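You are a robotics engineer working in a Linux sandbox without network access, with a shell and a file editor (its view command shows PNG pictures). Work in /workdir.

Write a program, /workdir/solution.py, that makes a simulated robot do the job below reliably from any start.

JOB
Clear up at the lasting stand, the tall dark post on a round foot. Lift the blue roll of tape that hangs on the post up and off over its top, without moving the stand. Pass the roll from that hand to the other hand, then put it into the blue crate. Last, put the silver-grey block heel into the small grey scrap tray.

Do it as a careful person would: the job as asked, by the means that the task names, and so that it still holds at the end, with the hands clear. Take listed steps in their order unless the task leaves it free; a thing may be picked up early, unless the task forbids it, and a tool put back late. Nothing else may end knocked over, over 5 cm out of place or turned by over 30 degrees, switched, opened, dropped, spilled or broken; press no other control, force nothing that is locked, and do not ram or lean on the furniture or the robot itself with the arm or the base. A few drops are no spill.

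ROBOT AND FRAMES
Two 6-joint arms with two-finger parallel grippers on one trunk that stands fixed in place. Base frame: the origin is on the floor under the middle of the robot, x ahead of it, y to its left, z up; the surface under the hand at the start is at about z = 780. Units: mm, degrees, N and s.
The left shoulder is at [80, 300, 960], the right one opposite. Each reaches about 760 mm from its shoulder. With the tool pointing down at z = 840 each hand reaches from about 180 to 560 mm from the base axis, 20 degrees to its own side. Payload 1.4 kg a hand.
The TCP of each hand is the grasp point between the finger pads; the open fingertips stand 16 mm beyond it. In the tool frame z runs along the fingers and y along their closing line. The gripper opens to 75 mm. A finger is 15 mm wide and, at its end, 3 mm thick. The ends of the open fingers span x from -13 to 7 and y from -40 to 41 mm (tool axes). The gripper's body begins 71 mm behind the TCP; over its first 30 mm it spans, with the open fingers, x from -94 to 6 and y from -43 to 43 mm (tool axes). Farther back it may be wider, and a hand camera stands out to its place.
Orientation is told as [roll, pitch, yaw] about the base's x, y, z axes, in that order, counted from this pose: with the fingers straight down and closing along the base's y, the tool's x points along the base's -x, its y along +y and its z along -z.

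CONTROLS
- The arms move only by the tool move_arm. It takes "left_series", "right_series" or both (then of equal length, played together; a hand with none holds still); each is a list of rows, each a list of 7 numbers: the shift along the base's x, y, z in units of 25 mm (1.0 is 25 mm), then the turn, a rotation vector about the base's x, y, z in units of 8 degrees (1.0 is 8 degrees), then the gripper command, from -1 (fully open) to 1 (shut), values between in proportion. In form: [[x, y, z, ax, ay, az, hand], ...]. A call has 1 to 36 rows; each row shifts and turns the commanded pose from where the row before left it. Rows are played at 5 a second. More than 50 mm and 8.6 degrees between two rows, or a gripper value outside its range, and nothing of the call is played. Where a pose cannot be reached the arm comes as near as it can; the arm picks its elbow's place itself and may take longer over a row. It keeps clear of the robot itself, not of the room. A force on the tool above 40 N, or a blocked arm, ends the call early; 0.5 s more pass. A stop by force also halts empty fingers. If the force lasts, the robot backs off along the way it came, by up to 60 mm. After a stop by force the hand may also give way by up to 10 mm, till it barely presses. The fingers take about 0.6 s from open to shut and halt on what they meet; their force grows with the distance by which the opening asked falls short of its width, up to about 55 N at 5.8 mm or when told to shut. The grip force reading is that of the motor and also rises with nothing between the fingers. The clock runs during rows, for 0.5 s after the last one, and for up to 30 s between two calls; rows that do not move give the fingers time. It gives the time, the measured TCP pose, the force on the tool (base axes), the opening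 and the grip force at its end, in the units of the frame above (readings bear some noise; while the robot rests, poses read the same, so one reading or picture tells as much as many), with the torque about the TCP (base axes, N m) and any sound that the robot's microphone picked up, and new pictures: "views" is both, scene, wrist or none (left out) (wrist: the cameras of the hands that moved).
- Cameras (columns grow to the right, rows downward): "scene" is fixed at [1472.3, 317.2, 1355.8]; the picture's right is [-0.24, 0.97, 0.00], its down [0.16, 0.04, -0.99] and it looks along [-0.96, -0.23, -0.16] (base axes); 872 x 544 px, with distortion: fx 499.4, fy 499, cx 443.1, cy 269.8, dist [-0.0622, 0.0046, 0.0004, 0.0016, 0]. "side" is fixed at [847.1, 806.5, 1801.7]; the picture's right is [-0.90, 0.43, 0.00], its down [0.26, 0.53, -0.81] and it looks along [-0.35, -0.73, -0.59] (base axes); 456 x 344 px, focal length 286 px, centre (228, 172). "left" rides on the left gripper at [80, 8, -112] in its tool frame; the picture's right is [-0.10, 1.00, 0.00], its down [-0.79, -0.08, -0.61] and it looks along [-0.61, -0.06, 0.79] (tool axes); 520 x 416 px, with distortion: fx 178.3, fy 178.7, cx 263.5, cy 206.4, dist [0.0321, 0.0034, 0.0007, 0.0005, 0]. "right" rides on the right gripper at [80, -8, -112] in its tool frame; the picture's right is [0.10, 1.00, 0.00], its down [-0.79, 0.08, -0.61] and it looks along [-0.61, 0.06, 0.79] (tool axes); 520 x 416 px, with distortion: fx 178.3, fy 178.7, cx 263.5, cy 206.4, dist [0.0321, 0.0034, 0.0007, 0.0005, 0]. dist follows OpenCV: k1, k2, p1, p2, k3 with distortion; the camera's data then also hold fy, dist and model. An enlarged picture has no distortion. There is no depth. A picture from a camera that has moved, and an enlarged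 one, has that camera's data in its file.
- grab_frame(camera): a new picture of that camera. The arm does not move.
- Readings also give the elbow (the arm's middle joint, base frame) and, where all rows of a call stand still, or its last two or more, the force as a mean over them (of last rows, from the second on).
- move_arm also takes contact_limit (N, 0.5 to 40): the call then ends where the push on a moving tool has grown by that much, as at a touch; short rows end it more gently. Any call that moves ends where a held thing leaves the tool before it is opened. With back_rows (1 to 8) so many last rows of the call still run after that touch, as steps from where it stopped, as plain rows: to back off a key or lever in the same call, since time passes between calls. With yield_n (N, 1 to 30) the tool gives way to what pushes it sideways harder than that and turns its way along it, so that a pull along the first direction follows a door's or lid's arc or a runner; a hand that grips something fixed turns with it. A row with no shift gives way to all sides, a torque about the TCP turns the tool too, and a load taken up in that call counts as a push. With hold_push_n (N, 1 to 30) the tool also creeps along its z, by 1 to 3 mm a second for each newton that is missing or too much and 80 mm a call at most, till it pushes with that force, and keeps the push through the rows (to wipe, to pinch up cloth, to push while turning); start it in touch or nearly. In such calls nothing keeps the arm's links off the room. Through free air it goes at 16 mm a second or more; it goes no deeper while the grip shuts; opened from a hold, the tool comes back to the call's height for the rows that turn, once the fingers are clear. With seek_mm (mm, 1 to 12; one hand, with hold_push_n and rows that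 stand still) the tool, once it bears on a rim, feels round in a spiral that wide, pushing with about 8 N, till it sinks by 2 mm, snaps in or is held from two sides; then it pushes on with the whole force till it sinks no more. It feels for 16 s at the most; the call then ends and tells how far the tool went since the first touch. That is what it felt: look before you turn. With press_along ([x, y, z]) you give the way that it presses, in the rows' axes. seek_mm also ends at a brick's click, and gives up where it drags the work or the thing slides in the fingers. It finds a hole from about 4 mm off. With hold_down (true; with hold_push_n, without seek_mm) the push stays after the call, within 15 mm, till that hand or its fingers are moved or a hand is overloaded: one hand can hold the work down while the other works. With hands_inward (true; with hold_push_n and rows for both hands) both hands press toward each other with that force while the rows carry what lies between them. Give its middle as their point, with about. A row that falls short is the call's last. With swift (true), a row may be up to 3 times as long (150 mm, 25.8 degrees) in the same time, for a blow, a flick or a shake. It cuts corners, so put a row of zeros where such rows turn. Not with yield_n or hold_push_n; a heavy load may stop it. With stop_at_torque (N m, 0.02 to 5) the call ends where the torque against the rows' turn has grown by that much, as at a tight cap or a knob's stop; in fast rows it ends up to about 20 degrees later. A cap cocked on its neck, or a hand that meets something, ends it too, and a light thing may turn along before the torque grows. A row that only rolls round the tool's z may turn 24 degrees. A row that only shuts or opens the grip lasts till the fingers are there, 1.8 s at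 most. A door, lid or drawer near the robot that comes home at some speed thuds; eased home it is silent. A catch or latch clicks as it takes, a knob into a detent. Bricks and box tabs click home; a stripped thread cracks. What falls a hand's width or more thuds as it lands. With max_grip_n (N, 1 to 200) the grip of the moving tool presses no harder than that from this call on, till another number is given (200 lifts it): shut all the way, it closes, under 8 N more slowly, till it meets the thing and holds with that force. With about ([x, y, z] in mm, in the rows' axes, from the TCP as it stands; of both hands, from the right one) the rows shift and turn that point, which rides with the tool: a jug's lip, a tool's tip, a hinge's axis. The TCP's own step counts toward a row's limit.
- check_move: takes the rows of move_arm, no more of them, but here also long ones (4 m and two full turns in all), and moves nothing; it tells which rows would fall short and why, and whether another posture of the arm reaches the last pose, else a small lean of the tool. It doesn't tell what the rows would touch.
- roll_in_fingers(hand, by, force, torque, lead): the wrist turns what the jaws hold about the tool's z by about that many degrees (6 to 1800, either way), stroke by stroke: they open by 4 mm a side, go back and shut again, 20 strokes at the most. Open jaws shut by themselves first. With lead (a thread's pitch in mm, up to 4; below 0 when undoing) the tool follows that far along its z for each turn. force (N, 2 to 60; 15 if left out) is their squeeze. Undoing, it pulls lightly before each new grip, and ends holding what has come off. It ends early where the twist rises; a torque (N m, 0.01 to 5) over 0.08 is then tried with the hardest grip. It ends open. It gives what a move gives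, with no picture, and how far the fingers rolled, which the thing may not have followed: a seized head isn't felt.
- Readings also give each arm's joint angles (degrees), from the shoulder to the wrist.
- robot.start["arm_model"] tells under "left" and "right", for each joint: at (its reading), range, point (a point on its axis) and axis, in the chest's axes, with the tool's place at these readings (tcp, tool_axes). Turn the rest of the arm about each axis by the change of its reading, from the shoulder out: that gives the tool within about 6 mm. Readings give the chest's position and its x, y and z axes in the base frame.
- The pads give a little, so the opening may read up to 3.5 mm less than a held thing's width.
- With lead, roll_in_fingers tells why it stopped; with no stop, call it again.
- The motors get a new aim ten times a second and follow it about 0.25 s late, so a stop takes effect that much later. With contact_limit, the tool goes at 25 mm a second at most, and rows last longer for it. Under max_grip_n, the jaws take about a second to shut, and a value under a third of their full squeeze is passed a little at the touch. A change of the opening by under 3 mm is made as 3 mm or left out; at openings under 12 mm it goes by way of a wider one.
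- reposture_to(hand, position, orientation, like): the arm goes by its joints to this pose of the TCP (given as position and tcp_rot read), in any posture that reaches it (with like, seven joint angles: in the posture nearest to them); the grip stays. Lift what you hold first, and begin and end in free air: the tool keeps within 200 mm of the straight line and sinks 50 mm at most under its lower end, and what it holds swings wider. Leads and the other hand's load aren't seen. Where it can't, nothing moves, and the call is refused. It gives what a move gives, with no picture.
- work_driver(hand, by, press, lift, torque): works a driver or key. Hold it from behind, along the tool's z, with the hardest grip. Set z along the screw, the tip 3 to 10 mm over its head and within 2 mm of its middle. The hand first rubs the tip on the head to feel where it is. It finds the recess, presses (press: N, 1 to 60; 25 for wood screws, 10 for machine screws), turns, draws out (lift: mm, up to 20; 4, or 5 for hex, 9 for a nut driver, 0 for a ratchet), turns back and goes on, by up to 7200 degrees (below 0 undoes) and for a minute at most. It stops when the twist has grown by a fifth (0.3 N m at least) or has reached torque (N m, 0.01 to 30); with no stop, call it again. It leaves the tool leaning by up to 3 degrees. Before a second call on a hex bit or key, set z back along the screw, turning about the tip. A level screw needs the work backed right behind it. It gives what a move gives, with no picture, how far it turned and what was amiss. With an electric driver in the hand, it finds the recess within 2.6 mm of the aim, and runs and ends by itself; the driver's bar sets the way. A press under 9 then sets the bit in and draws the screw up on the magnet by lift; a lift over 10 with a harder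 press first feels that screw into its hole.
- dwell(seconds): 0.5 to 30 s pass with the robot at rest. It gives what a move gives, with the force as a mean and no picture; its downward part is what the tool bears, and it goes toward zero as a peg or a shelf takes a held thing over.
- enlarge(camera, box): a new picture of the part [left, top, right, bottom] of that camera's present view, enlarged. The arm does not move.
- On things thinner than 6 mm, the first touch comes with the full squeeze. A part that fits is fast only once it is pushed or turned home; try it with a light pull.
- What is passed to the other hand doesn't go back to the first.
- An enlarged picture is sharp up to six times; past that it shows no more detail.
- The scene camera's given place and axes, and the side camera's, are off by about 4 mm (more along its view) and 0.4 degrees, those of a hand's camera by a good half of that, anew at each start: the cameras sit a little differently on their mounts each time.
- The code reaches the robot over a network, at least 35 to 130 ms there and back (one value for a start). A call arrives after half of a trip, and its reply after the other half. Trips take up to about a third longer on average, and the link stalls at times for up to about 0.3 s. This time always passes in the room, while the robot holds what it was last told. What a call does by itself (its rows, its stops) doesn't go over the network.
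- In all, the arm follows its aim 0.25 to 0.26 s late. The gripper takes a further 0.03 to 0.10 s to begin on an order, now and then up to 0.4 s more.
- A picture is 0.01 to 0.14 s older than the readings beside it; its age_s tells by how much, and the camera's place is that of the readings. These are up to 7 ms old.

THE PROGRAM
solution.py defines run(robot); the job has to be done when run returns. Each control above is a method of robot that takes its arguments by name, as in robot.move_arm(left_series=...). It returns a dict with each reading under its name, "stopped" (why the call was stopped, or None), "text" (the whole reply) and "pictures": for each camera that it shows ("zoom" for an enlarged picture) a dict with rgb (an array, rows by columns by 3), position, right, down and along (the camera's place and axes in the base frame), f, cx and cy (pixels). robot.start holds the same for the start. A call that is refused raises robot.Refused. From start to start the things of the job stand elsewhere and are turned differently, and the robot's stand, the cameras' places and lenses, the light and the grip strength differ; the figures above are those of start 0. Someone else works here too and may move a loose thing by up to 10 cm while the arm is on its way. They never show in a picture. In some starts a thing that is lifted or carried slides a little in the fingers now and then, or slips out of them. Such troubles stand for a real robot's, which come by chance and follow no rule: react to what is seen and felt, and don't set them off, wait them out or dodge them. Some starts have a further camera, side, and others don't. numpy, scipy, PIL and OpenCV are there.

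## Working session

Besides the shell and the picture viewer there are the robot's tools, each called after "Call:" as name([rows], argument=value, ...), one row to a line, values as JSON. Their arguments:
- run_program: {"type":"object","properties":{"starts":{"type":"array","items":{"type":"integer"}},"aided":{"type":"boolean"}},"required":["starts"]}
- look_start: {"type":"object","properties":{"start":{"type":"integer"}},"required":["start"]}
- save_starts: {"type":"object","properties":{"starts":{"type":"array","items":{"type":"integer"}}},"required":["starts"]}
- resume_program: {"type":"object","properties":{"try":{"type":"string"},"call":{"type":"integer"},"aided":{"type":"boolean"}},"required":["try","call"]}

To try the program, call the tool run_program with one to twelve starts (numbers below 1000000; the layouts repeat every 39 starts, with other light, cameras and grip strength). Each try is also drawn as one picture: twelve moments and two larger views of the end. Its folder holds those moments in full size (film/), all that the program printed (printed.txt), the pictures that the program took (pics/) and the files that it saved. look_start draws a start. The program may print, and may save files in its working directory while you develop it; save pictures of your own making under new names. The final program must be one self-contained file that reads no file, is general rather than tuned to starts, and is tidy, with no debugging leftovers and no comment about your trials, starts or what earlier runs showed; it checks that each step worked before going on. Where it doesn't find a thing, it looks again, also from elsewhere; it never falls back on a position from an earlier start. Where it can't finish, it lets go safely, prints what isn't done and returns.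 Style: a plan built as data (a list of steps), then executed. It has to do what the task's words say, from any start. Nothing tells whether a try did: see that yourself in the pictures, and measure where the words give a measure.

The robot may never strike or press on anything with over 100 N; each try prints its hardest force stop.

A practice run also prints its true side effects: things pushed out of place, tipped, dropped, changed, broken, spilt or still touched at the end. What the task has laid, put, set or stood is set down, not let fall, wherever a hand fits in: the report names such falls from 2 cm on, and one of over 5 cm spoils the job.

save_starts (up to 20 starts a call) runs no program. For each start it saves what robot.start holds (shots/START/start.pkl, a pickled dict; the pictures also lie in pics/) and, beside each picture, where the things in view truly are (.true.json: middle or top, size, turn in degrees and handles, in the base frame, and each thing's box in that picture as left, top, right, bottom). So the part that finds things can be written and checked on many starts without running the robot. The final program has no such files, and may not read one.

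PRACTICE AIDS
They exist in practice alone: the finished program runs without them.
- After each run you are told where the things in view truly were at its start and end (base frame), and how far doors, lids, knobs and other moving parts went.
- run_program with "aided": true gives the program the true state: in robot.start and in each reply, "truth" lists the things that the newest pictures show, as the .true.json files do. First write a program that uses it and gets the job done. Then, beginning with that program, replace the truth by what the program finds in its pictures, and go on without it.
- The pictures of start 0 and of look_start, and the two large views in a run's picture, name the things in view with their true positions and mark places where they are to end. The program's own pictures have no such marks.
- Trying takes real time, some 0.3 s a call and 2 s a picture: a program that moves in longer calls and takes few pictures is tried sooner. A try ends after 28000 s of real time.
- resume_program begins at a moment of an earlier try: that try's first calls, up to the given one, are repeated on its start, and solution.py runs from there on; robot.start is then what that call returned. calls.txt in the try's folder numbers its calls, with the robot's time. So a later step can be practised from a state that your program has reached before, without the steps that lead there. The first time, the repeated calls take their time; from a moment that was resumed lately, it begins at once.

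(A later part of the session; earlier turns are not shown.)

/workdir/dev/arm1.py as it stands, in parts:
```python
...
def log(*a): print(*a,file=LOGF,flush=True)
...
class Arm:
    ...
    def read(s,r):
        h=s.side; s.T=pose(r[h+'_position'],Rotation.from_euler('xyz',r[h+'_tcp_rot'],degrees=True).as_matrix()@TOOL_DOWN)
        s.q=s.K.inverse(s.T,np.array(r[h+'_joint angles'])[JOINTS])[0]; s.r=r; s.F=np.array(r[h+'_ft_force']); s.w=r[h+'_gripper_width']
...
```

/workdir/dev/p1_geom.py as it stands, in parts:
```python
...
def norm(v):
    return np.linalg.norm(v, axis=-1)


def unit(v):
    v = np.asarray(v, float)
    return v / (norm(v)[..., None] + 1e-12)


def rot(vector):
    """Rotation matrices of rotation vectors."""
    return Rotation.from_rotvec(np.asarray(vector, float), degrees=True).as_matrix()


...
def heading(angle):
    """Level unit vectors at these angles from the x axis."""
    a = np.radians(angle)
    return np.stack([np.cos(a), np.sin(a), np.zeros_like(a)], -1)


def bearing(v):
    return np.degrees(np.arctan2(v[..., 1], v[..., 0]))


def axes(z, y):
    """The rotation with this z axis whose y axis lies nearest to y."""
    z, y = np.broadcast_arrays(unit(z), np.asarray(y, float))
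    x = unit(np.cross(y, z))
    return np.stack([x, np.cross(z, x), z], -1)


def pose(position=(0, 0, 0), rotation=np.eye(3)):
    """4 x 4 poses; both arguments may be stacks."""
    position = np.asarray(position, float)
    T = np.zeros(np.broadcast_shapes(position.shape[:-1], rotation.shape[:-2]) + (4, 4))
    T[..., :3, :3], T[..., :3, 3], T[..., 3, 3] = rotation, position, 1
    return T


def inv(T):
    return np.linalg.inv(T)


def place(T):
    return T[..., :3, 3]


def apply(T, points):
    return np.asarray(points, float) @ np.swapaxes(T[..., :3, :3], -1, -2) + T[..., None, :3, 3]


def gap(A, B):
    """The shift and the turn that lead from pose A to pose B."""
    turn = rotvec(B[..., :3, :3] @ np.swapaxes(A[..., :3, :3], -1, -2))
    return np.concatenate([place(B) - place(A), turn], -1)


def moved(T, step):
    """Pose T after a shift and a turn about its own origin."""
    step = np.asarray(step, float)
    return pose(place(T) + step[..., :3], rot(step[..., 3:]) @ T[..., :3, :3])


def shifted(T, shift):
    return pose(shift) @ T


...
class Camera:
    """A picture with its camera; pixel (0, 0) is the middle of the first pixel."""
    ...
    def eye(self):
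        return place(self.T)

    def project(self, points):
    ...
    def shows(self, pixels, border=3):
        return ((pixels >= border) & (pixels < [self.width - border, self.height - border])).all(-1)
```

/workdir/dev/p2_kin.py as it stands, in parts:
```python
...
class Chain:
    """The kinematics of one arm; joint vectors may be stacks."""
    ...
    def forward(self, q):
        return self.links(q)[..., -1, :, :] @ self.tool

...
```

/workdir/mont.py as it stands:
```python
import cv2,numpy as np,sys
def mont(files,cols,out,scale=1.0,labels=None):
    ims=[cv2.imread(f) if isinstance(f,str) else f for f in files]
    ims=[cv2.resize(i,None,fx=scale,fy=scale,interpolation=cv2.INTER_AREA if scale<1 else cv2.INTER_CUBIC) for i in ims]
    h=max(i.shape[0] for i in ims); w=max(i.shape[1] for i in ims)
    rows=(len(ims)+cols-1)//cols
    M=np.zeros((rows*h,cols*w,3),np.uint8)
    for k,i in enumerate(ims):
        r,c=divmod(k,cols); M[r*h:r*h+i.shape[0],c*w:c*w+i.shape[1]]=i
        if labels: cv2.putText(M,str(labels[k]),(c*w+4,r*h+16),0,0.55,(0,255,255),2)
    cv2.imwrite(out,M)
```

Call:
run_program(starts=[25,35], aided=true)

```text
start 25: the program ran to its end; ended at 186 s after 83 calls; force stops 0; side effects: none; picture: runs/008_start25/film.png
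truly, at the start (base frame, mm): masking tape middle [513.0, -341.0, 1235.0], turned -92.0 degrees; last crate middle [590.0, 250.0, 865.0], turned 0.0 degrees; block heel middle [493.0, -236.0, 816.0], turned -32.0 degrees; scrap tray middle [456.0, -36.0, 800.0], turned 75.0 degrees; lasting stand middle [511.0, -345.0, 1015.0], turned -90.0 degrees; staple carton flap middle [449.0, 545.0, 782.0], turned to 86.0 degrees (shut 0.0, open 88.0); insole board offcut middle [430.0, -70.0, 785.0], turned 123.0 degrees; staple carton middle [505.0, 581.0, 791.0], turned -147.0 degrees; insole board offcut middle [451.0, 7.0, 785.0], turned 141.0 degrees; insole board offcut middle [470.0, -40.0, 785.0], turned 156.0 degrees; magazine cover middle [495.0, 623.0, 799.0], slid to 0.0 (shut 0.0, open 105.0); air coupler middle [392.0, 671.0, 800.0], turned 99.0 degrees; sponge middle [550.0, -610.0, 796.0]; stand wing screw middle [536.0, -315.0, 1235.0], turned to 0.4 degrees (shut 0.0, open 180.0); air stapler middle [507.0, 694.0, 801.0], turned 99.0 degrees; stand pin middle [511.0, -345.0, 1268.0], turned to 0.5 degrees (shut 0.0, open 360.0)
truly, at the end (base frame, mm): masking tape middle [513.0, -341.0, 1235.0], turned -92.0 degrees; last crate middle [590.0, 250.0, 865.0], turned 0.0 degrees; block heel middle [493.0, -236.0, 816.0], turned -32.0 degrees; scrap tray middle [456.0, -36.0, 800.0], turned 75.0 degrees; lasting stand middle [511.0, -345.0, 1015.0], turned -90.0 degrees; stand wing screw middle [536.0, -315.0, 1235.0], turned to 0.4 degrees (shut 0.0, open 180.0); stand pin middle [511.0, -345.0, 1268.0], turned to 0.5 degrees (shut 0.0, open 360.0); insole board offcut middle [430.0, -70.0, 785.0], turned 123.0 degrees; staple carton flap middle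 [449.0, 545.0, 782.0], turned to 86.0 degrees (shut 0.0, open 88.0); insole board offcut middle [470.0, -40.0, 785.0], turned 156.0 degrees; insole board offcut middle [451.0, 7.0, 785.0], turned 141.0 degrees; staple carton middle [505.0, 581.0, 791.0], turned -147.0 degrees; magazine cover middle [495.0, 623.0, 799.0], slid to 0.0 (shut 0.0, open 105.0); air coupler middle [392.0, 671.0, 800.0], turned 99.0 degrees; sponge middle [550.0, -610.0, 796.0]
truly, parts that move: staple carton flap turns from 0 (shut) to 88 (open) degrees: 86 at the start, 86 to 86 on the way, 86 at the end; magazine cover slides from 0 (shut) to 105 (open) mm: 0 at the start, 0 to 0 on the way, 0 at the end; stand wing screw turns from 0 (shut) to 180 (open) degrees: 0.4 at the start, 0.4 to 0.4 on the way, 0.4 at the end; stand pin turns from 0 (shut) to 360 (open) degrees: 0.5 at the start, 0.5 to 0.5 on the way, 0.5 at the end

start 35: the program ran to its end; ended at 164 s after 80 calls; force stops 0; side effects: none; picture: runs/008_start35/film.png
truly, at the start (base frame, mm): masking tape middle [613.0, -391.0, 1235.0], turned -92.0 degrees; last crate middle [690.0, 200.0, 865.0], turned 0.0 degrees; block heel middle [593.0, -286.0, 816.0], turned -32.0 degrees; scrap tray middle [588.0, -71.0, 800.0], turned -164.0 degrees; lasting stand middle [611.0, -395.0, 1015.0], turned -90.0 degrees; insole board offcut middle [553.0, -97.0, 785.0], turned -97.0 degrees; insole board offcut middle [584.0, -58.0, 785.0], turned -82.0 degrees; staple carton flap middle [549.0, 495.0, 782.0], turned to 86.0 degrees (shut 0.0, open 88.0); air coupler middle [492.0, 621.0, 800.0], turned 99.0 degrees; staple carton middle [605.0, 531.0, 791.0], turned -147.0 degrees; magazine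 cover middle [595.0, 573.0, 799.0], slid to 0.0 (shut 0.0, open 105.0); stand wing screw middle [636.0, -365.0, 1235.0], turned to 0.4 degrees (shut 0.0, open 180.0)
truly, at the end (base frame, mm): masking tape middle [613.0, -391.0, 1235.0], turned -92.0 degrees; last crate middle [690.0, 200.0, 865.0], turned 0.0 degrees; block heel middle [593.0, -286.0, 816.0], turned -32.0 degrees; scrap tray middle [588.0, -71.0, 800.0], turned -164.0 degrees; lasting stand middle [611.0, -395.0, 1015.0], turned -90.0 degrees; stand wing screw middle [636.0, -365.0, 1235.0], turned to 0.4 degrees (shut 0.0, open 180.0); insole board offcut middle [553.0, -97.0, 785.0], turned -97.0 degrees; stand pin middle [611.0, -395.0, 1268.0], turned to 0.5 degrees (shut 0.0, open 360.0); staple carton flap middle [549.0, 495.0, 782.0], turned to 86.0 degrees (shut 0.0, open 88.0); insole board offcut middle [584.0, -58.0, 785.0], turned -82.0 degrees; air coupler middle [492.0, 621.0, 800.0], turned 99.0 degrees; staple carton middle [605.0, 531.0, 791.0], turned -147.0 degrees; insole board offcut middle [630.0, -76.0, 785.0], turned -115.0 degrees
truly, parts that move: staple carton flap turns from 0 (shut) to 88 (open) degrees: 86 at the start, 86 to 86 on the way, 86 at the end; magazine cover slides from 0 (shut) to 105 (open) mm: 0 at the start, 0 to 0 on the way, 0 at the end; stand wing screw turns from 0 (shut) to 180 (open) degrees: 0.4 at the start, 0.4 to 0.4 on the way, 0.4 at the end; stand pin turns from 0 (shut) to 360 (open) degrees: 0.5 at the start, 0.5 to 0.5 on the way, 0.5 at the end
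```

```bash
cd /workdir/dev; grep -c . ../runs/007_start0/log.txt; grep -E "STOP|no path" ../runs/00[78]*/log.txt; python3 -c "
import sys; sys.path.append('..')
from mont import *
import pickle
L=pickle.load(open('../runs/007_start0/log.pkl','rb'))
S=[l for l in L if l.get('cam') in ('left','right') and l['tag']!='ring']
I=[(l['zoom'] or l['full'])['rgb'][...,::-1] for l in S]+[S[5]['full']['rgb'][...,::-1]]
mont(I,4,'../v/a.png',0.85,[l['tag'] for l in S]+['full'])
"
```

```text
33
../runs/007_start0/log.txt:STOP None []
../runs/007_start0/log.txt:STOP None []
../runs/008_start25/log.txt:STOP None []
../runs/008_start25/log.txt:STOP None []
../runs/008_start25/log.txt:STOP None []
../runs/008_start25/log.txt:STOP None []
../runs/008_start25/log.txt:STOP None []
../runs/008_start25/log.txt:STOP None []
../runs/008_start35/log.txt:STOP None []
../runs/008_start35/log.txt:STOP None []
../runs/008_start35/log.txt:STOP None []
```

View /workdir/v/a.png

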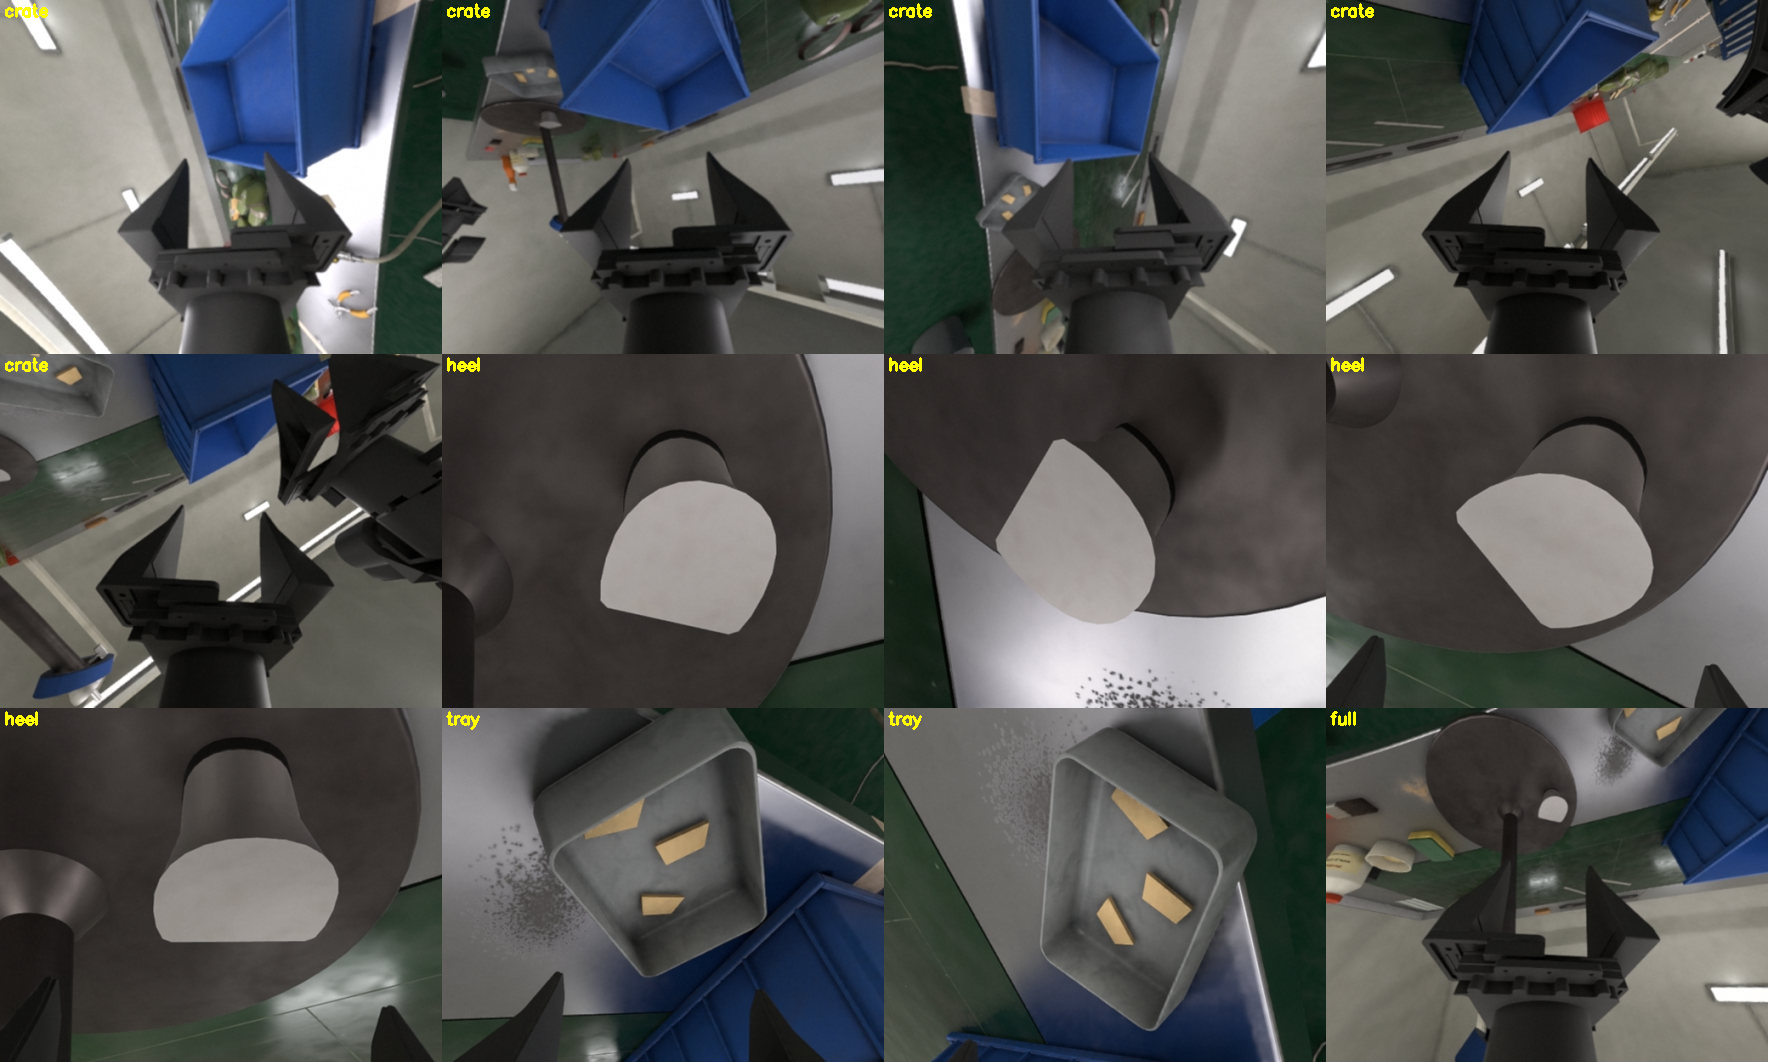

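```bash
cd /workdir/dev; grep -A2 -B1 STOP ../runs/008_start25/log.txt | head -24; cat > p3_ring.py <<'E'
RING_RADIUS, RING_CORE, RING_HOLE, RING_HALF = 56.0, 41.0, 38.0, 12.5
def blueness(rgb):
    f = cv2.GaussianBlur(rgb.astype(np.float32), (0, 0), 1.0)
    return (f[..., 2] - f[..., 0]) / (f[..., 2] + f[..., 0] + 12)

def sample(image, pixels):
    return cv2.remap(image, pixels[..., 0].astype(np.float32), pixels[..., 1].astype(np.float32), cv2.INTER_LINEAR, borderMode=cv2.BORDER_REPLICATE)

def outline(cam, mask, most=400):
    """Sub-pixel points on the edge of a mask, with outward normals."""
    contours = [c[:, 0] for c in cv2.findContours(mask, cv2.RETR_LIST, cv2.CHAIN_APPROX_NONE)[0] if len(c) > 20]
    points = np.concatenate(contours + [np.zeros((0, 2), int)])
    points = points[cam.shows(points, 5)]
    points = points[::len(points) // most + 1]
    soft = cv2.GaussianBlur(mask.astype(np.float32), (0, 0), 2)
    normals = -unit(np.stack([cv2.Sobel(soft, -1, *d)[points[:, 1], points[:, 0]] for d in ((1, 0), (0, 1))], -1))
    across = np.arange(-3, 4.01, 0.25)
    colours = sample(cam.rgb.astype(np.float32), points[:, None] + across[:, None] * normals[:, None])
    inner, outer = colours[:, :4].mean(1, keepdims=True), colours[:, -4:].mean(1, keepdims=True)
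    share = ((colours - outer) * (inner - outer)).sum(-1) / (((inner - outer) ** 2).sum(-1) + 1)
    return points + (np.clip(share, 0, 1).sum(1) / 4 - 3.125)[:, None] * normals, normals

def ring_edges(eye):
    """Points on the edge of the roll's blue part, their tangents, and directions that lead off the blue."""
    radial = heading(np.arange(0, 360, 2.0)); tangent = np.cross(Z, radial); facing = radial @ eye > RING_RADIUS
    parts = []
    for s in (1, -1):
        face_seen = s * eye[2] > RING_HALF
        k = ~facing if face_seen else facing
        parts.append((RING_RADIUS * radial[k] + s * RING_HALF * Z, tangent[k], radial[k] if face_seen else 0 * radial[k] + s * Z))
        if face_seen:
            parts.append((RING_CORE * radial + s * RING_HALF * Z, tangent, -radial))
        if norm(eye[:2]) > RING_RADIUS:
            side = heading(bearing(eye) + s * np.degrees(np.arccos(RING_RADIUS / norm(eye[:2])))) + np.zeros((13, 1))
            parts.append((RING_RADIUS * side + np.outer(np.linspace(-1, 1, 13), RING_HALF * Z), 0 * side + Z, side))
    return [np.concatenate(p) for p in zip(*parts)]

def drawn(cam, T, edges):
    points, along, outward = edges(apply(inv(T), [cam.eye])[0])
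    world = apply(T, points); pixels = cam.project(world)
    tangents = unit(cam.project(apply(T, points + 0.2 * along)) - pixels)
    normals = tangents[:, ::-1] * [1, -1]
    side = ((cam.project(apply(T, points + 0.2 * outward)) - pixels) * normals).sum(1)
    return world, pixels, normals * np.where(side < 0, -1, 1)[:, None]

def jacobian(cam, T, world, normals):
    nudges = np.concatenate([np.broadcast_to(np.eye(3)[:, None], (3,) + world.shape), np.radians(np.cross(np.eye(3)[:, None], world - place(T)))])
    return ((cam.project(world + 0.05 * nudges) - cam.project(world)) * normals).sum(-1).T / 0.05

def fit_outline(cam, T, edges, points, normals, scales):
    for scale in scales:
        world, pixels, model_normals = drawn(cam, T, edges)
        lever = 8 + 3 * scale
        _, j = cKDTree(np.c_[pixels, lever * model_normals]).query(np.c_[points, lever * normals])
        offset = points - pixels[j]; miss = (offset * model_normals[j]).sum(1)
        far = np.maximum(np.abs(miss), norm(offset) - 6) + 100 * ((normals * model_normals[j]).sum(1) < 0.3)
        weight = 1 / (1 + (far / scale) ** 2) ** 2
        J = jacobian(cam, T, world[j], model_normals[j])
        info = J.T @ (J * weight[:, None])
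        T = moved(T, np.linalg.solve(info + 0.02 * scale * np.eye(6), J.T @ (weight * miss)))
    return T, info, far
def draw(cam,P,img=None,col=(0,255,255),r=10):
    img=cam.rgb[...,::-1].copy() if img is None else img
    for u in cam.project(P):
        if abs(u).max()<5000: cv2.circle(img,(int(u[0]*16),int(u[1]*16)),r,col,-1,cv2.LINE_AA,4)
    return img
E
cat > t4.py <<'E'
for f in ('p1_geom','p2_kin','p3_ring'): exec(open(f+'.py').read())
import pickle,glob,sys
from scipy.optimize import least_squares
np.set_printoptions(precision=1,suppress=True,linewidth=170)
u=unit([.62,.78,0]); n0=np.cos(np.radians(41))*Z-np.sin(np.radians(41))*u
D=[]
for f in sorted(glob.glob('../runs/00[78]*/log.pkl')):
    L=pickle.load(open(f,'rb')); st=L[0]['start']; C=np.array([t for t in st['truth'] if t['name']=='masking tape'][0]['centre']); print(f)
    for l in L:
        if l['tag']!='ring': continue
        cam=Camera(l['zoom']); m=cv2.morphologyEx((blueness(cam.rgb)>.25).astype(np.uint8),cv2.MORPH_OPEN,np.ones((3,3)))
        P,N=outline(cam,m); T=pose(C,axes(n0,X))
        T,H,far=fit_outline(cam,T,ring_edges,P,N,[60,60,40,30,20,12,8,6,4,3,2,2,1,1,1,1])
        print(l['cam'][:2],place(T)-C,np.degrees(np.cross(n0,T[:3,2])),(far<1).mean().round(2),np.median(far).round(2),l.get('q',''))
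        D.append((f,l['cam'],l.get('q'),T,C,(far<1).mean(),cam.T,H))
pickle.dump(D,open('ringobs.pkl','wb'))
E
python3 t4.py
```

```text
l t18.4 [ 380.4  375.2 1093.1] e [-2.7 -2.9 -3.1  0.1  0.7 -0. ] F [-2.3 -3.4 -1.3] 75.1
STOP None []
l t26.3 [ 379.9  394.8 1128.3] e [0. 0. 0. 0. 0. 0.] F [-1.7 -3.2 -4.1] 75.1
STOP None []
l t34.2 [ 425.5  270.5 1095. ] e [0. 0. 0. 0. 0. 0.] F [-1.   0.3  0.2] 75.1
STOP None []
l t42.2 [ 529.9  -17.8 1193.6] e [0. 0. 0. 0. 0. 0.] F [-5.8  2.2 -0.9] 75.1
l t46.0 [ 395.3  -11.7 1186. ] e [ 3.2 -3.6 -9.8  0.8  0.5 -0.6] F [ 3.6 -1.5  1.1] 75.1
--
l t64.3 [ 386.4  -87.1 1279.9] e [ 3.  -5.8 -6.6  0.1  0.6  0. ] F [ 2.8 -2.8  2.1] 75.1
STOP None []
l t72.3 [ 466.9 -139.  1222. ] e [0. 0. 0. 0. 0. 0.] F [-3.7  1.6 -0.9] 75.1
l t78.6 [ 300.1 -175.8 1297.5] e [ 6.6 -3.8 -7.   0.3 -0.1 -0. ] F [ 1.5 -2.7  2.5] 75.1
--
r t133.5 [ 360.7 -353.  1268.1] e [ 0.2 -1.6 -2.   0.1 -0.5 -0.3] F [-1.2  3.4 -3.5] 75.1
STOP None []
r t141.8 [ 315.9   65.  1158.2] e [0. 0. 0. 0. 0. 0.] F [-0.4 -3.4 -0.1] 75.1
r t145.3 [ 329.2   68.8 1194.2] e [-0.6  1.2 -3.8 -0.7 -0.6  0.5] F [-3.  -3.8 -4.6] 75.1
--
r t167.9 [ 462.5 -207.3  910.3] e [-0.7  0.6 -4.6  0.4  0.4  0.7] F [-3.1 -1.6 -0.6] 75.1
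STOP None []
r t176.0 [ 419.3 -102.7  952.4] e [0. 0. 0. 0. 0. 0.] F [ 0.1 -1.5  0.5] 75.1
r t180.8 [434.5 -96.7 971.2] e [ 0.2  2.7 -5.5 -0.6  0.7  0.6] F [5.3 2.2 1.1] 75.1
../runs/007_start0/log.pkl
sc [-4.6  0.9 -1.7] [-1.1 -1.9 -1.9] 0.96 0.13 
le [-5.4  1.5 20.8] [-0.7 -4.2 -3.2] 0.87 0.26 [ 11.6  17.9  93.4 -46.7  23.8  11.7]
le [-7.2  0.3 28.2] [-0.7 -4.3 -3.3] 0.83 0.27 [ 15.6 -12.7 124.2 -35.7  43.4  16.4]
le [-7.5  1.1 17.9] [-0.9 -4.1 -3.3] 0.85 0.27 [ 13.9  33.   75.7 -50.1  23.5  39.8]
le [-7.7 -1.3 23.3] [-1.3 -4.4 -3.7] 0.84 0.22 [24.6 21.2 71.6 -4.  47.  39.3]
le [-3.9 -2.7 37.1] [-2.1 -4.  -3.8] 0.94 0.23 [ 40.4  -4.8  82.9  20.5  73.  -67.9]
le [-2.  -1.2 27.4] [-3.2 -2.4 -3.3] 0.91 0.27 [ 67.1  17.5  41.3  48.4 127.7  37.7]
le [-8.4  0.8 16.7] [-0.9 -4.4 -3.5] 0.85 0.17 [ 17.4  31.5  72.3 -28.   31.   83.4]
ri [0.3 1.6 7.4] [ 0.2 -3.2 -2.1] 0.95 0.16 [ 36.1   1.2  49.7  65.9 132.1 -20.6]
ri [ 1.1 -1.3 13.8] [-0.6 -3.6 -2.8] 0.68 0.33 [  3.7 -13.5  75.8  50.4  75.2 -86.9]
ri [-3.1 -1.4 13.2] [-1.3 -3.5 -3.1] 0.97 0.2 [ -6.7 -31.5 113.3   7.2  67.  -10.1]
ri [-1.2  2.4 11.5] [-0.9 -3.3 -2.8] 0.96 0.16 [ -3.5 -16.2  82.8  39.6  81.9  59. ]
ri [-4.2  0.2  5.1] [-2.8 -2.7 -3.3] 0.91 0.2 [-44.  -43.2 138.8 -30.1  23.4  13.8]
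ri [-5.1  0.9 12.1] [-1.7 -2.9 -2.9] 0.9 0.19 [-15.1 -60.9 146.6  -9.6  57.7 -46.8]
ri [-5.4  1.9 12.7] [ 0.7 -2.1 -1.1] 0.86 0.25 [ 30.  -46.8 139.7 -10.3 130.1  77.3]
../runs/008_start25/log.pkl
sc [-8.   2.2  2.4] [-1.4 -1.8 -2. ] 0.97 0.18 
le [-7.2 -2.4 28.1] [-2.  -3.1 -3.2] 0.91 0.21 [ 19.6  24.6  78.8 -25.4  35.3  13. ]
le [-6.7  4.5 38.6] [-2.6 -2.7 -3.3] 0.79 0.16 [ 27.9  -3.4 117.3 -35.6  47.9  15.1]
le [-7.7  0.9 30. ] [-2.7 -2.5 -3.2] 0.9 0.18 [ 24.8  44.1  58.2 -41.5  26.1  37.5]
le [-7.3 -0.7 31.4] [-2.7 -2.7 -3.3] 0.84 0.12 [34.8 32.8 55.9 -0.8 49.3 39.5]
le [-5.3  0.3 41.2] [-3.1 -2.3 -3.3] 0.93 0.13 [ 49.3   5.2  74.   19.7  74.1 -67.3]
le [-4.8  1.4 30.8] [-2.7 -2.5 -3.2] 0.85 0.14 [33.9 32.3 59.8 -9.3 44.9 39.1]
le [-5.3  4.9 39.2] [-4.3 -1.5 -3.3] 0.86 0.16 [ 68.1  18.1  50.5  36.3 121.5  83.1]
ri [ 6.4  1.2 -6.2] [-0.4 -1.9 -1.5] 0.95 0.14 [ 31.2  -6.   54.8  71.6 138.  -16.2]
ri [ 5.3  2.3 -0.3] [-0.7 -2.2 -1.9] 0.84 0.2 [ -9.5 -22.6  80.5  54.7  74.1 -87.1]
ri [4.6 4.1 0.1] [-1.5 -1.9 -2.1] 0.97 0.14 [-23.9 -41.6 116.9  13.3  61.6  -9.9]
ri [5.5 5.3 0.8] [-1.1 -1.7 -1.8] 0.93 0.16 [-18.8 -25.   87.6  43.8  78.5  58. ]
ri [ 7.1  3.2 -5.7] [-1.8 -1.1 -1.7] 0.92 0.15 [-48.  -73.3 147.6  -3.3  37.4 -38.1]
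ri [ 8.6  5.4 -2.2] [-0.6 -0.8 -0.9] 0.97 0.15 [ 28.1 -58.9 141.9  -2.4 139.8  74.8]
ri [4.2 4.7 0.3] [-1.5 -1.5 -1.9] 0.96 0.15 [-34.8 -29.9 100.2  32.3  55.2  61.9]
../runs/008_start35/log.pkl
sc [ 0.   3.7 -1.7] [-1.4 -2.  -2.1] 0.96 0.12 
le [ 33.9  -4.5 -24.9] [-45.9  -9.8 -31.5] 0.2 3.75 [ 24.7  52.   37.  -19.1  32.1   4.8]
le [ 20.7 -23.3 -12.9] [-21.7 -13.3 -20.8] 0.07 11.99 [ 30.4  15.5  95.1 -31.6  53.9  13.1]
le [ 18.    5.2 -41.2] [-0.4 -0.4 -0.5] 0.94 0.22 [ 46.8  33.   33.5  31.9  75.2 -67.8]
le [ 25.9  -9.5 -30.2] [5.4 8.  8.4] 0.3 2.94 [50.6 15.1 83.6 -8.8 90.2 38.1]
le [ 28.7  -1.1 -33.2] [-1.2  2.   0.7] 0.9 0.21 [ 15.6  15.5  81.9 -13.5  26.5 -36.3]
le [ 25.7 -13.5 -37.7] [8.4 1.9 5.9] 0.23 3.51 [ 57.5  23.7 112.1 -65.   94.3 -86.4]
le [ 13.5  -9.7 -21.1] [22.6  9.7 18.8] 0.09 13.19 [ 36.   13.8  87.2 -14.1  56.3 -58.2]
ri [ 13.7  -0.2 -17.1] [-0.7 -0.9 -1. ] 0.82 0.14 [-62.6 -23.4 133.7 -40.6  20.2  91.9]
ri [  4.8  -2.4 -14.9] [-2.2  0.  -1.2] 0.94 0.15 [  7.   10.1  44.2  56.  116.2 -11.9]
ri [  7.8   1.2 -12.4] [-1.5 -0.5 -1.2] 0.9 0.17 [-11.5  -3.2  68.   47.6  76.5 -87. ]
ri [ 10.   -1.6 -17.4] [-1.6 -0.4 -1.2] 0.98 0.14 [-19.5 -20.5 107.8   2.1  70.5 -11. ]
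ri [  5.9   5.1 -20.2] [-1.4 -0.1 -0.8] 0.95 0.16 [-17.8  -5.3  73.7  38.1  83.3  58.8]
ri [ 13.5  -3.8 -16.9] [-1.1 -0.9 -1.2] 0.98 0.16 [-47.5 -33.8 133.  -24.4  35.5   2.7]
ri [ 14.   -0.9 -18.2] [-1.5 -0.4 -1.1] 0.84 0.17 [-23.2 -46.3 144.3 -21.   65.7 -49.6]
```

```bash
cd /workdir/dev; cat > t5.py <<'E'
for f in ('p1_geom','p2_kin','p3_ring'): exec(open(f+'.py').read())
import pickle,glob,sys
from scipy.optimize import least_squares
np.set_printoptions(precision=1,suppress=True,linewidth=170)
u=unit([.62,.78,0]); n0=rot([-1.3,-1.9,-2.0])@(np.cos(np.radians(41))*Z-np.sin(np.radians(41))*u); print(n0*100,np.degrees(np.arccos(n0[2])),bearing(n0))
D=pickle.load(open('ringobs.pkl','rb'))
for f in sorted({d[0] for d in D}):
    st=pickle.load(open(f,'rb'))[0]['start']
    for side in ('left','right'):
        K=Chain(st,side); O=[d for d in D if d[0]==f and d[1]==side and d[5]>.6]
        if len(O)<4: continue
        q=np.array([d[2] for d in O]); Tr=np.array([d[3] for d in O]); C=O[0][4]; loc=inv(K.forward(q))@Tr
        def res(x):
            W=K.forward(q+x)@loc; return np.c_[place(W)-C,np.degrees(np.cross(n0,W[:,:3,2]))]
        r=least_squares(lambda x:np.r_[(res(x)*[1,1,1,4,4,4]).ravel(),x/3],np.zeros(6))
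        print(f[8:20],side,r.x,'rms',res(r.x).std(0),np.abs(res(r.x)).max(0),'start err',gap(K.tool,K.forward(K.zero+r.x)))
E
python3 t5.py
```

```text
[-45.1 -48.1  75.2] 41.25711472143405 -133.10080948410194
007_start0/l left [-0.   0.3  1.6  0.9  0.4  0.6] rms [1.1 1.1 1.8 0.1 0.2 0.1] [2.3 1.7 3.2 0.3 0.4 0.3] start err [-14.    0.9  -5.7   0.5   2.9   0.6]
007_start0/l right [ 0.4  0.7 -0.4  1.6  0.7  0.3] rms [1.  2.2 0.8 0.4 0.4 0.5] [2.2 3.3 1.2 1.  1.  1.3] start err [-5.5  0.6 -1.5 -0.7  1.9  0.1]
008_start25/ left [-0.6  1.1  1.   1.5 -0.9 -1.2] rms [1.7 1.6 1.6 0.1 0.2 0.1] [2.4 2.7 2.4 0.4 0.5 0.1] start err [-12.6   2.8  -9.9  -0.9   3.5  -0.6]
008_start25/ right [ 0.5 -0.3 -0.8  1.3  1.4  0.3] rms [2.2 2.9 1.5 0.4 0.4 0.4] [5.5 5.9 2.1 0.6 0.8 0.9] start err [-0.7 -1.9  4.9 -1.4  0.2  0.2]
008_start35/ right [-0.5 -1.8  0.  -0.3 -0.1  0.9] rms [4.2 3.3 3.4 0.2 0.3 0.1] [8.7 6.5 6.  0.4 0.5 0.2] start err [ 3.4 -1.9  9.6  0.1 -2.1 -1.4]
```

```bash
cd /workdir/dev; cat > t6.py <<'E'
for f in ('p1_geom','p2_kin','p3_ring'): exec(open(f+'.py').read())
import pickle,glob,sys,json
sys.path.append('..')
from mont import mont
def load(f):
    p=json.load(open(f+'.json')); p['rgb']=cv2.imread(f+'.png')[...,::-1].copy(); return Camera(p)
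def rect(cam,O,a,b,ra,rb,s,step=10,gam=.7):
    A,B=np.meshgrid(np.arange(ra[0],ra[1],1/s),np.arange(rb[1],rb[0],-1/s)); im=sample(cam.rgb,cam.project(O+A[...,None]*a+B[...,None]*b))[...,::-1]
    im=(255*(im/255.)**gam).astype(np.uint8).copy()
    for x in range(-(-ra[0]//step)*step,ra[1],step):
        cv2.putText(im,str(x),(int((x-ra[0])*s)-8,12),0,.35,(0,255,255))
        for y in range(-(-rb[0]//step)*step,rb[1],step):
            cv2.circle(im,(int((x-ra[0])*s),int((rb[1]-y)*s)),1,(0,0,255),-1)
    for y in range(-(-rb[0]//step)*step,rb[1],step): cv2.putText(im,str(y),(0,int((rb[1]-y)*s)+4),0,.35,(0,255,255))
    return im
if __name__=='__main__':
  u=unit([.62,.78,0]); n0=rot([-1.3,-1.9,-2.0])@(np.cos(np.radians(41))*Z-np.sin(np.radians(41))*u)
  ims=[]
  for s,C in ((10,[513,-341,1235.]),):
    cam=load(f'../runs/003_start{s}/pics/001_zoom'); C=np.array(C)
    P,N=outline(cam,(blueness(cam.rgb)>.25).astype(np.uint8)); T,H,far=fit_outline(cam,pose(C,axes(n0,X)),ring_edges,P,N,[30,20,12,8,6,4,3,2,2,1,1,1,1]); d=place(T)-C; print(d)
    cam.T=shifted(cam.T,-d); O=np.r_[C[:2]-[2,4],0]; a=unit(np.cross(Z,cam.eye-O))
    ims.append(rect(cam,O,a,Z,(-60,70),(1180,1325),4.5))
    cam=load(f'../runs/003_start{s}/pics/002_zoom'); cam.T=shifted(cam.T,-d); O=np.r_[C[:2]+[-20,105],0]; a=unit(np.cross(Z,cam.eye-O))
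    ims.append(rect(cam,O+841*Z,heading(-32.),heading(58.),(-45,45),(-45,45),7))
  cam=load(f'../runs/003_start0/pics/002_zoom'); cam.T=shifted(cam.T,[4.6,-.9,1.7]); O=np.array([543,-136,841.])
  ims.append(rect(cam,O,heading(-32.),heading(58.),(-45,45),(-45,45),7))
  mont(ims,3,'../v/a.png')
E
python3 t6.py
```

```text
[-3.41096109 -1.96923864  6.22505205]
```

View /workdir/v/a.png

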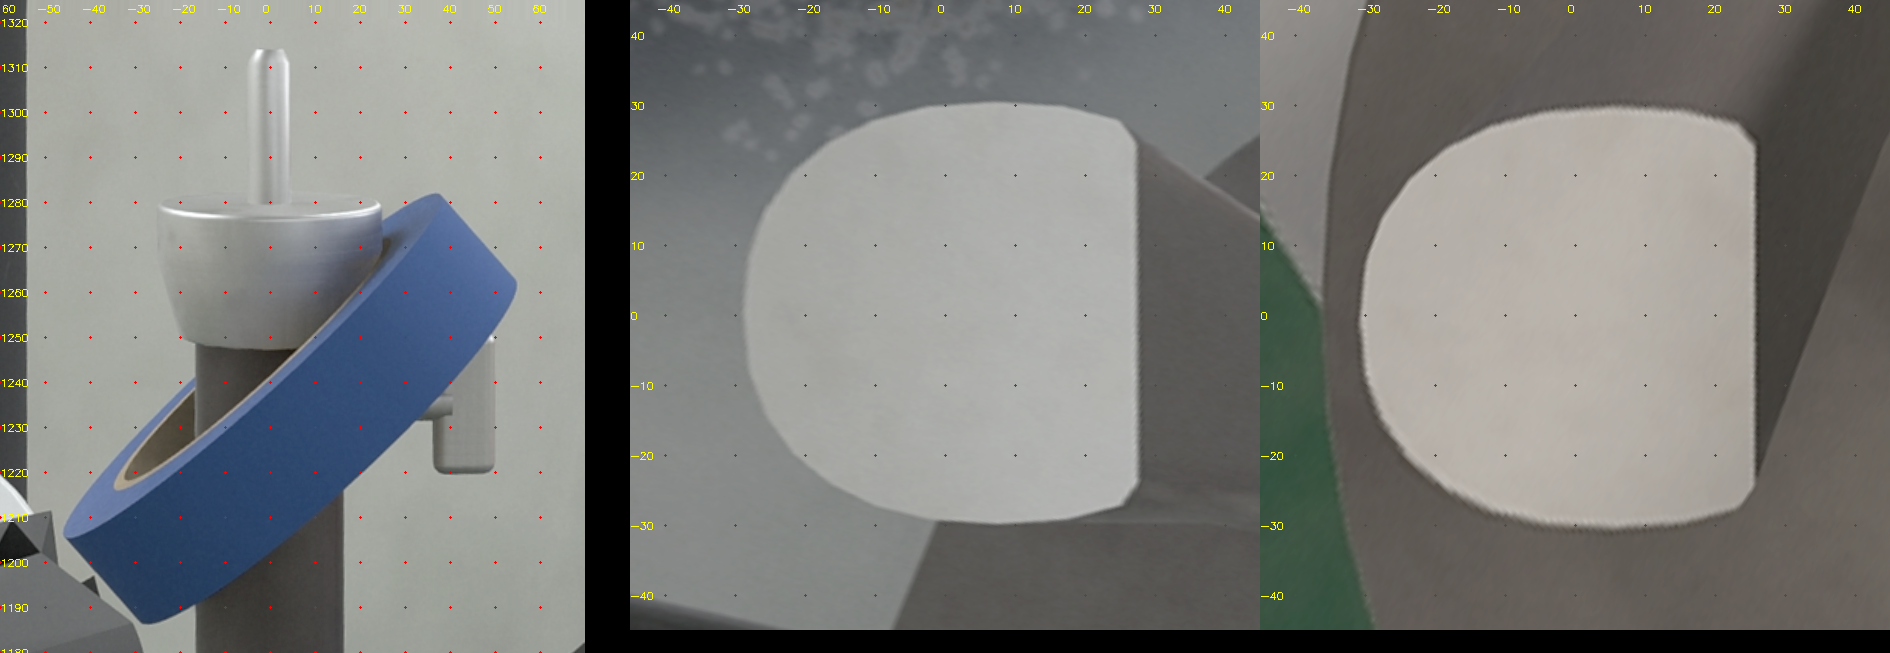

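```bash
cd /workdir/dev; cat > t7.py <<'E'
from t6 import *
ims=[]
cam=load(f'../runs/003_start10/pics/002_zoom'); cam.T=shifted(cam.T,[3.4,2,-6.2]); O=np.array([493,-236,791.])
ims.append(rect(cam,O+[0,0,0],heading(-32.),heading(58.),(-40,40),(-40,40),5))
ims.append(rect(cam,O+23*heading(-32.),heading(58.),Z,(-40,40),(-15,65),5))
cam=load(f'../runs/003_start24/pics/002_zoom'); O=np.array([543,-336,791.]); 
c2=load(f'../runs/003_start24/pics/001_zoom'); C=np.array([563,-441,1235.]); n0=np.array([-.451,-.481,.752])
P,N=outline(c2,(blueness(c2.rgb)>.25).astype(np.uint8)); T,H,far=fit_outline(c2,pose(C,axes(n0,X)),ring_edges,P,N,[30,20,12,8,6,4,3,2,2,1,1,1,1]); d=place(T)-C; print(d); cam.T=shifted(cam.T,-d)
ims.append(rect(cam,O,heading(-32.),Z,(-40,40),(-15,65),5))
ims.append(rect(cam,O,heading(-32.),heading(58.),(-40,40),(-40,40),5))
cam=load(f'../runs/003_start10/pics/003_zoom'); cam.T=shifted(cam.T,[3.4,2,-6.2]); O=np.array([434,-53,820.])
ims.append(rect(cam,O,heading(166.),heading(256.),(-80,80),(-65,65),2.5,20))
ims.append(rect(cam,O-40*Z,heading(166.),heading(256.),(-80,80),(-65,65),2.5,20))
cam=load('../shots/15/pics/000_scene'); O=np.array([640,350,950.])
ims.append(rect(cam,O,X,Y,(-220,220),(-200,200),.9,50))
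ims.append(rect(cam,O-150*Y,X,Z,(-220,220),(-220,100),.9,50))
mont(ims,4,'../v/a.png')
E
python3 t7.py
```

```text
[ 6.14972386 -9.74361425  6.99473683]
```

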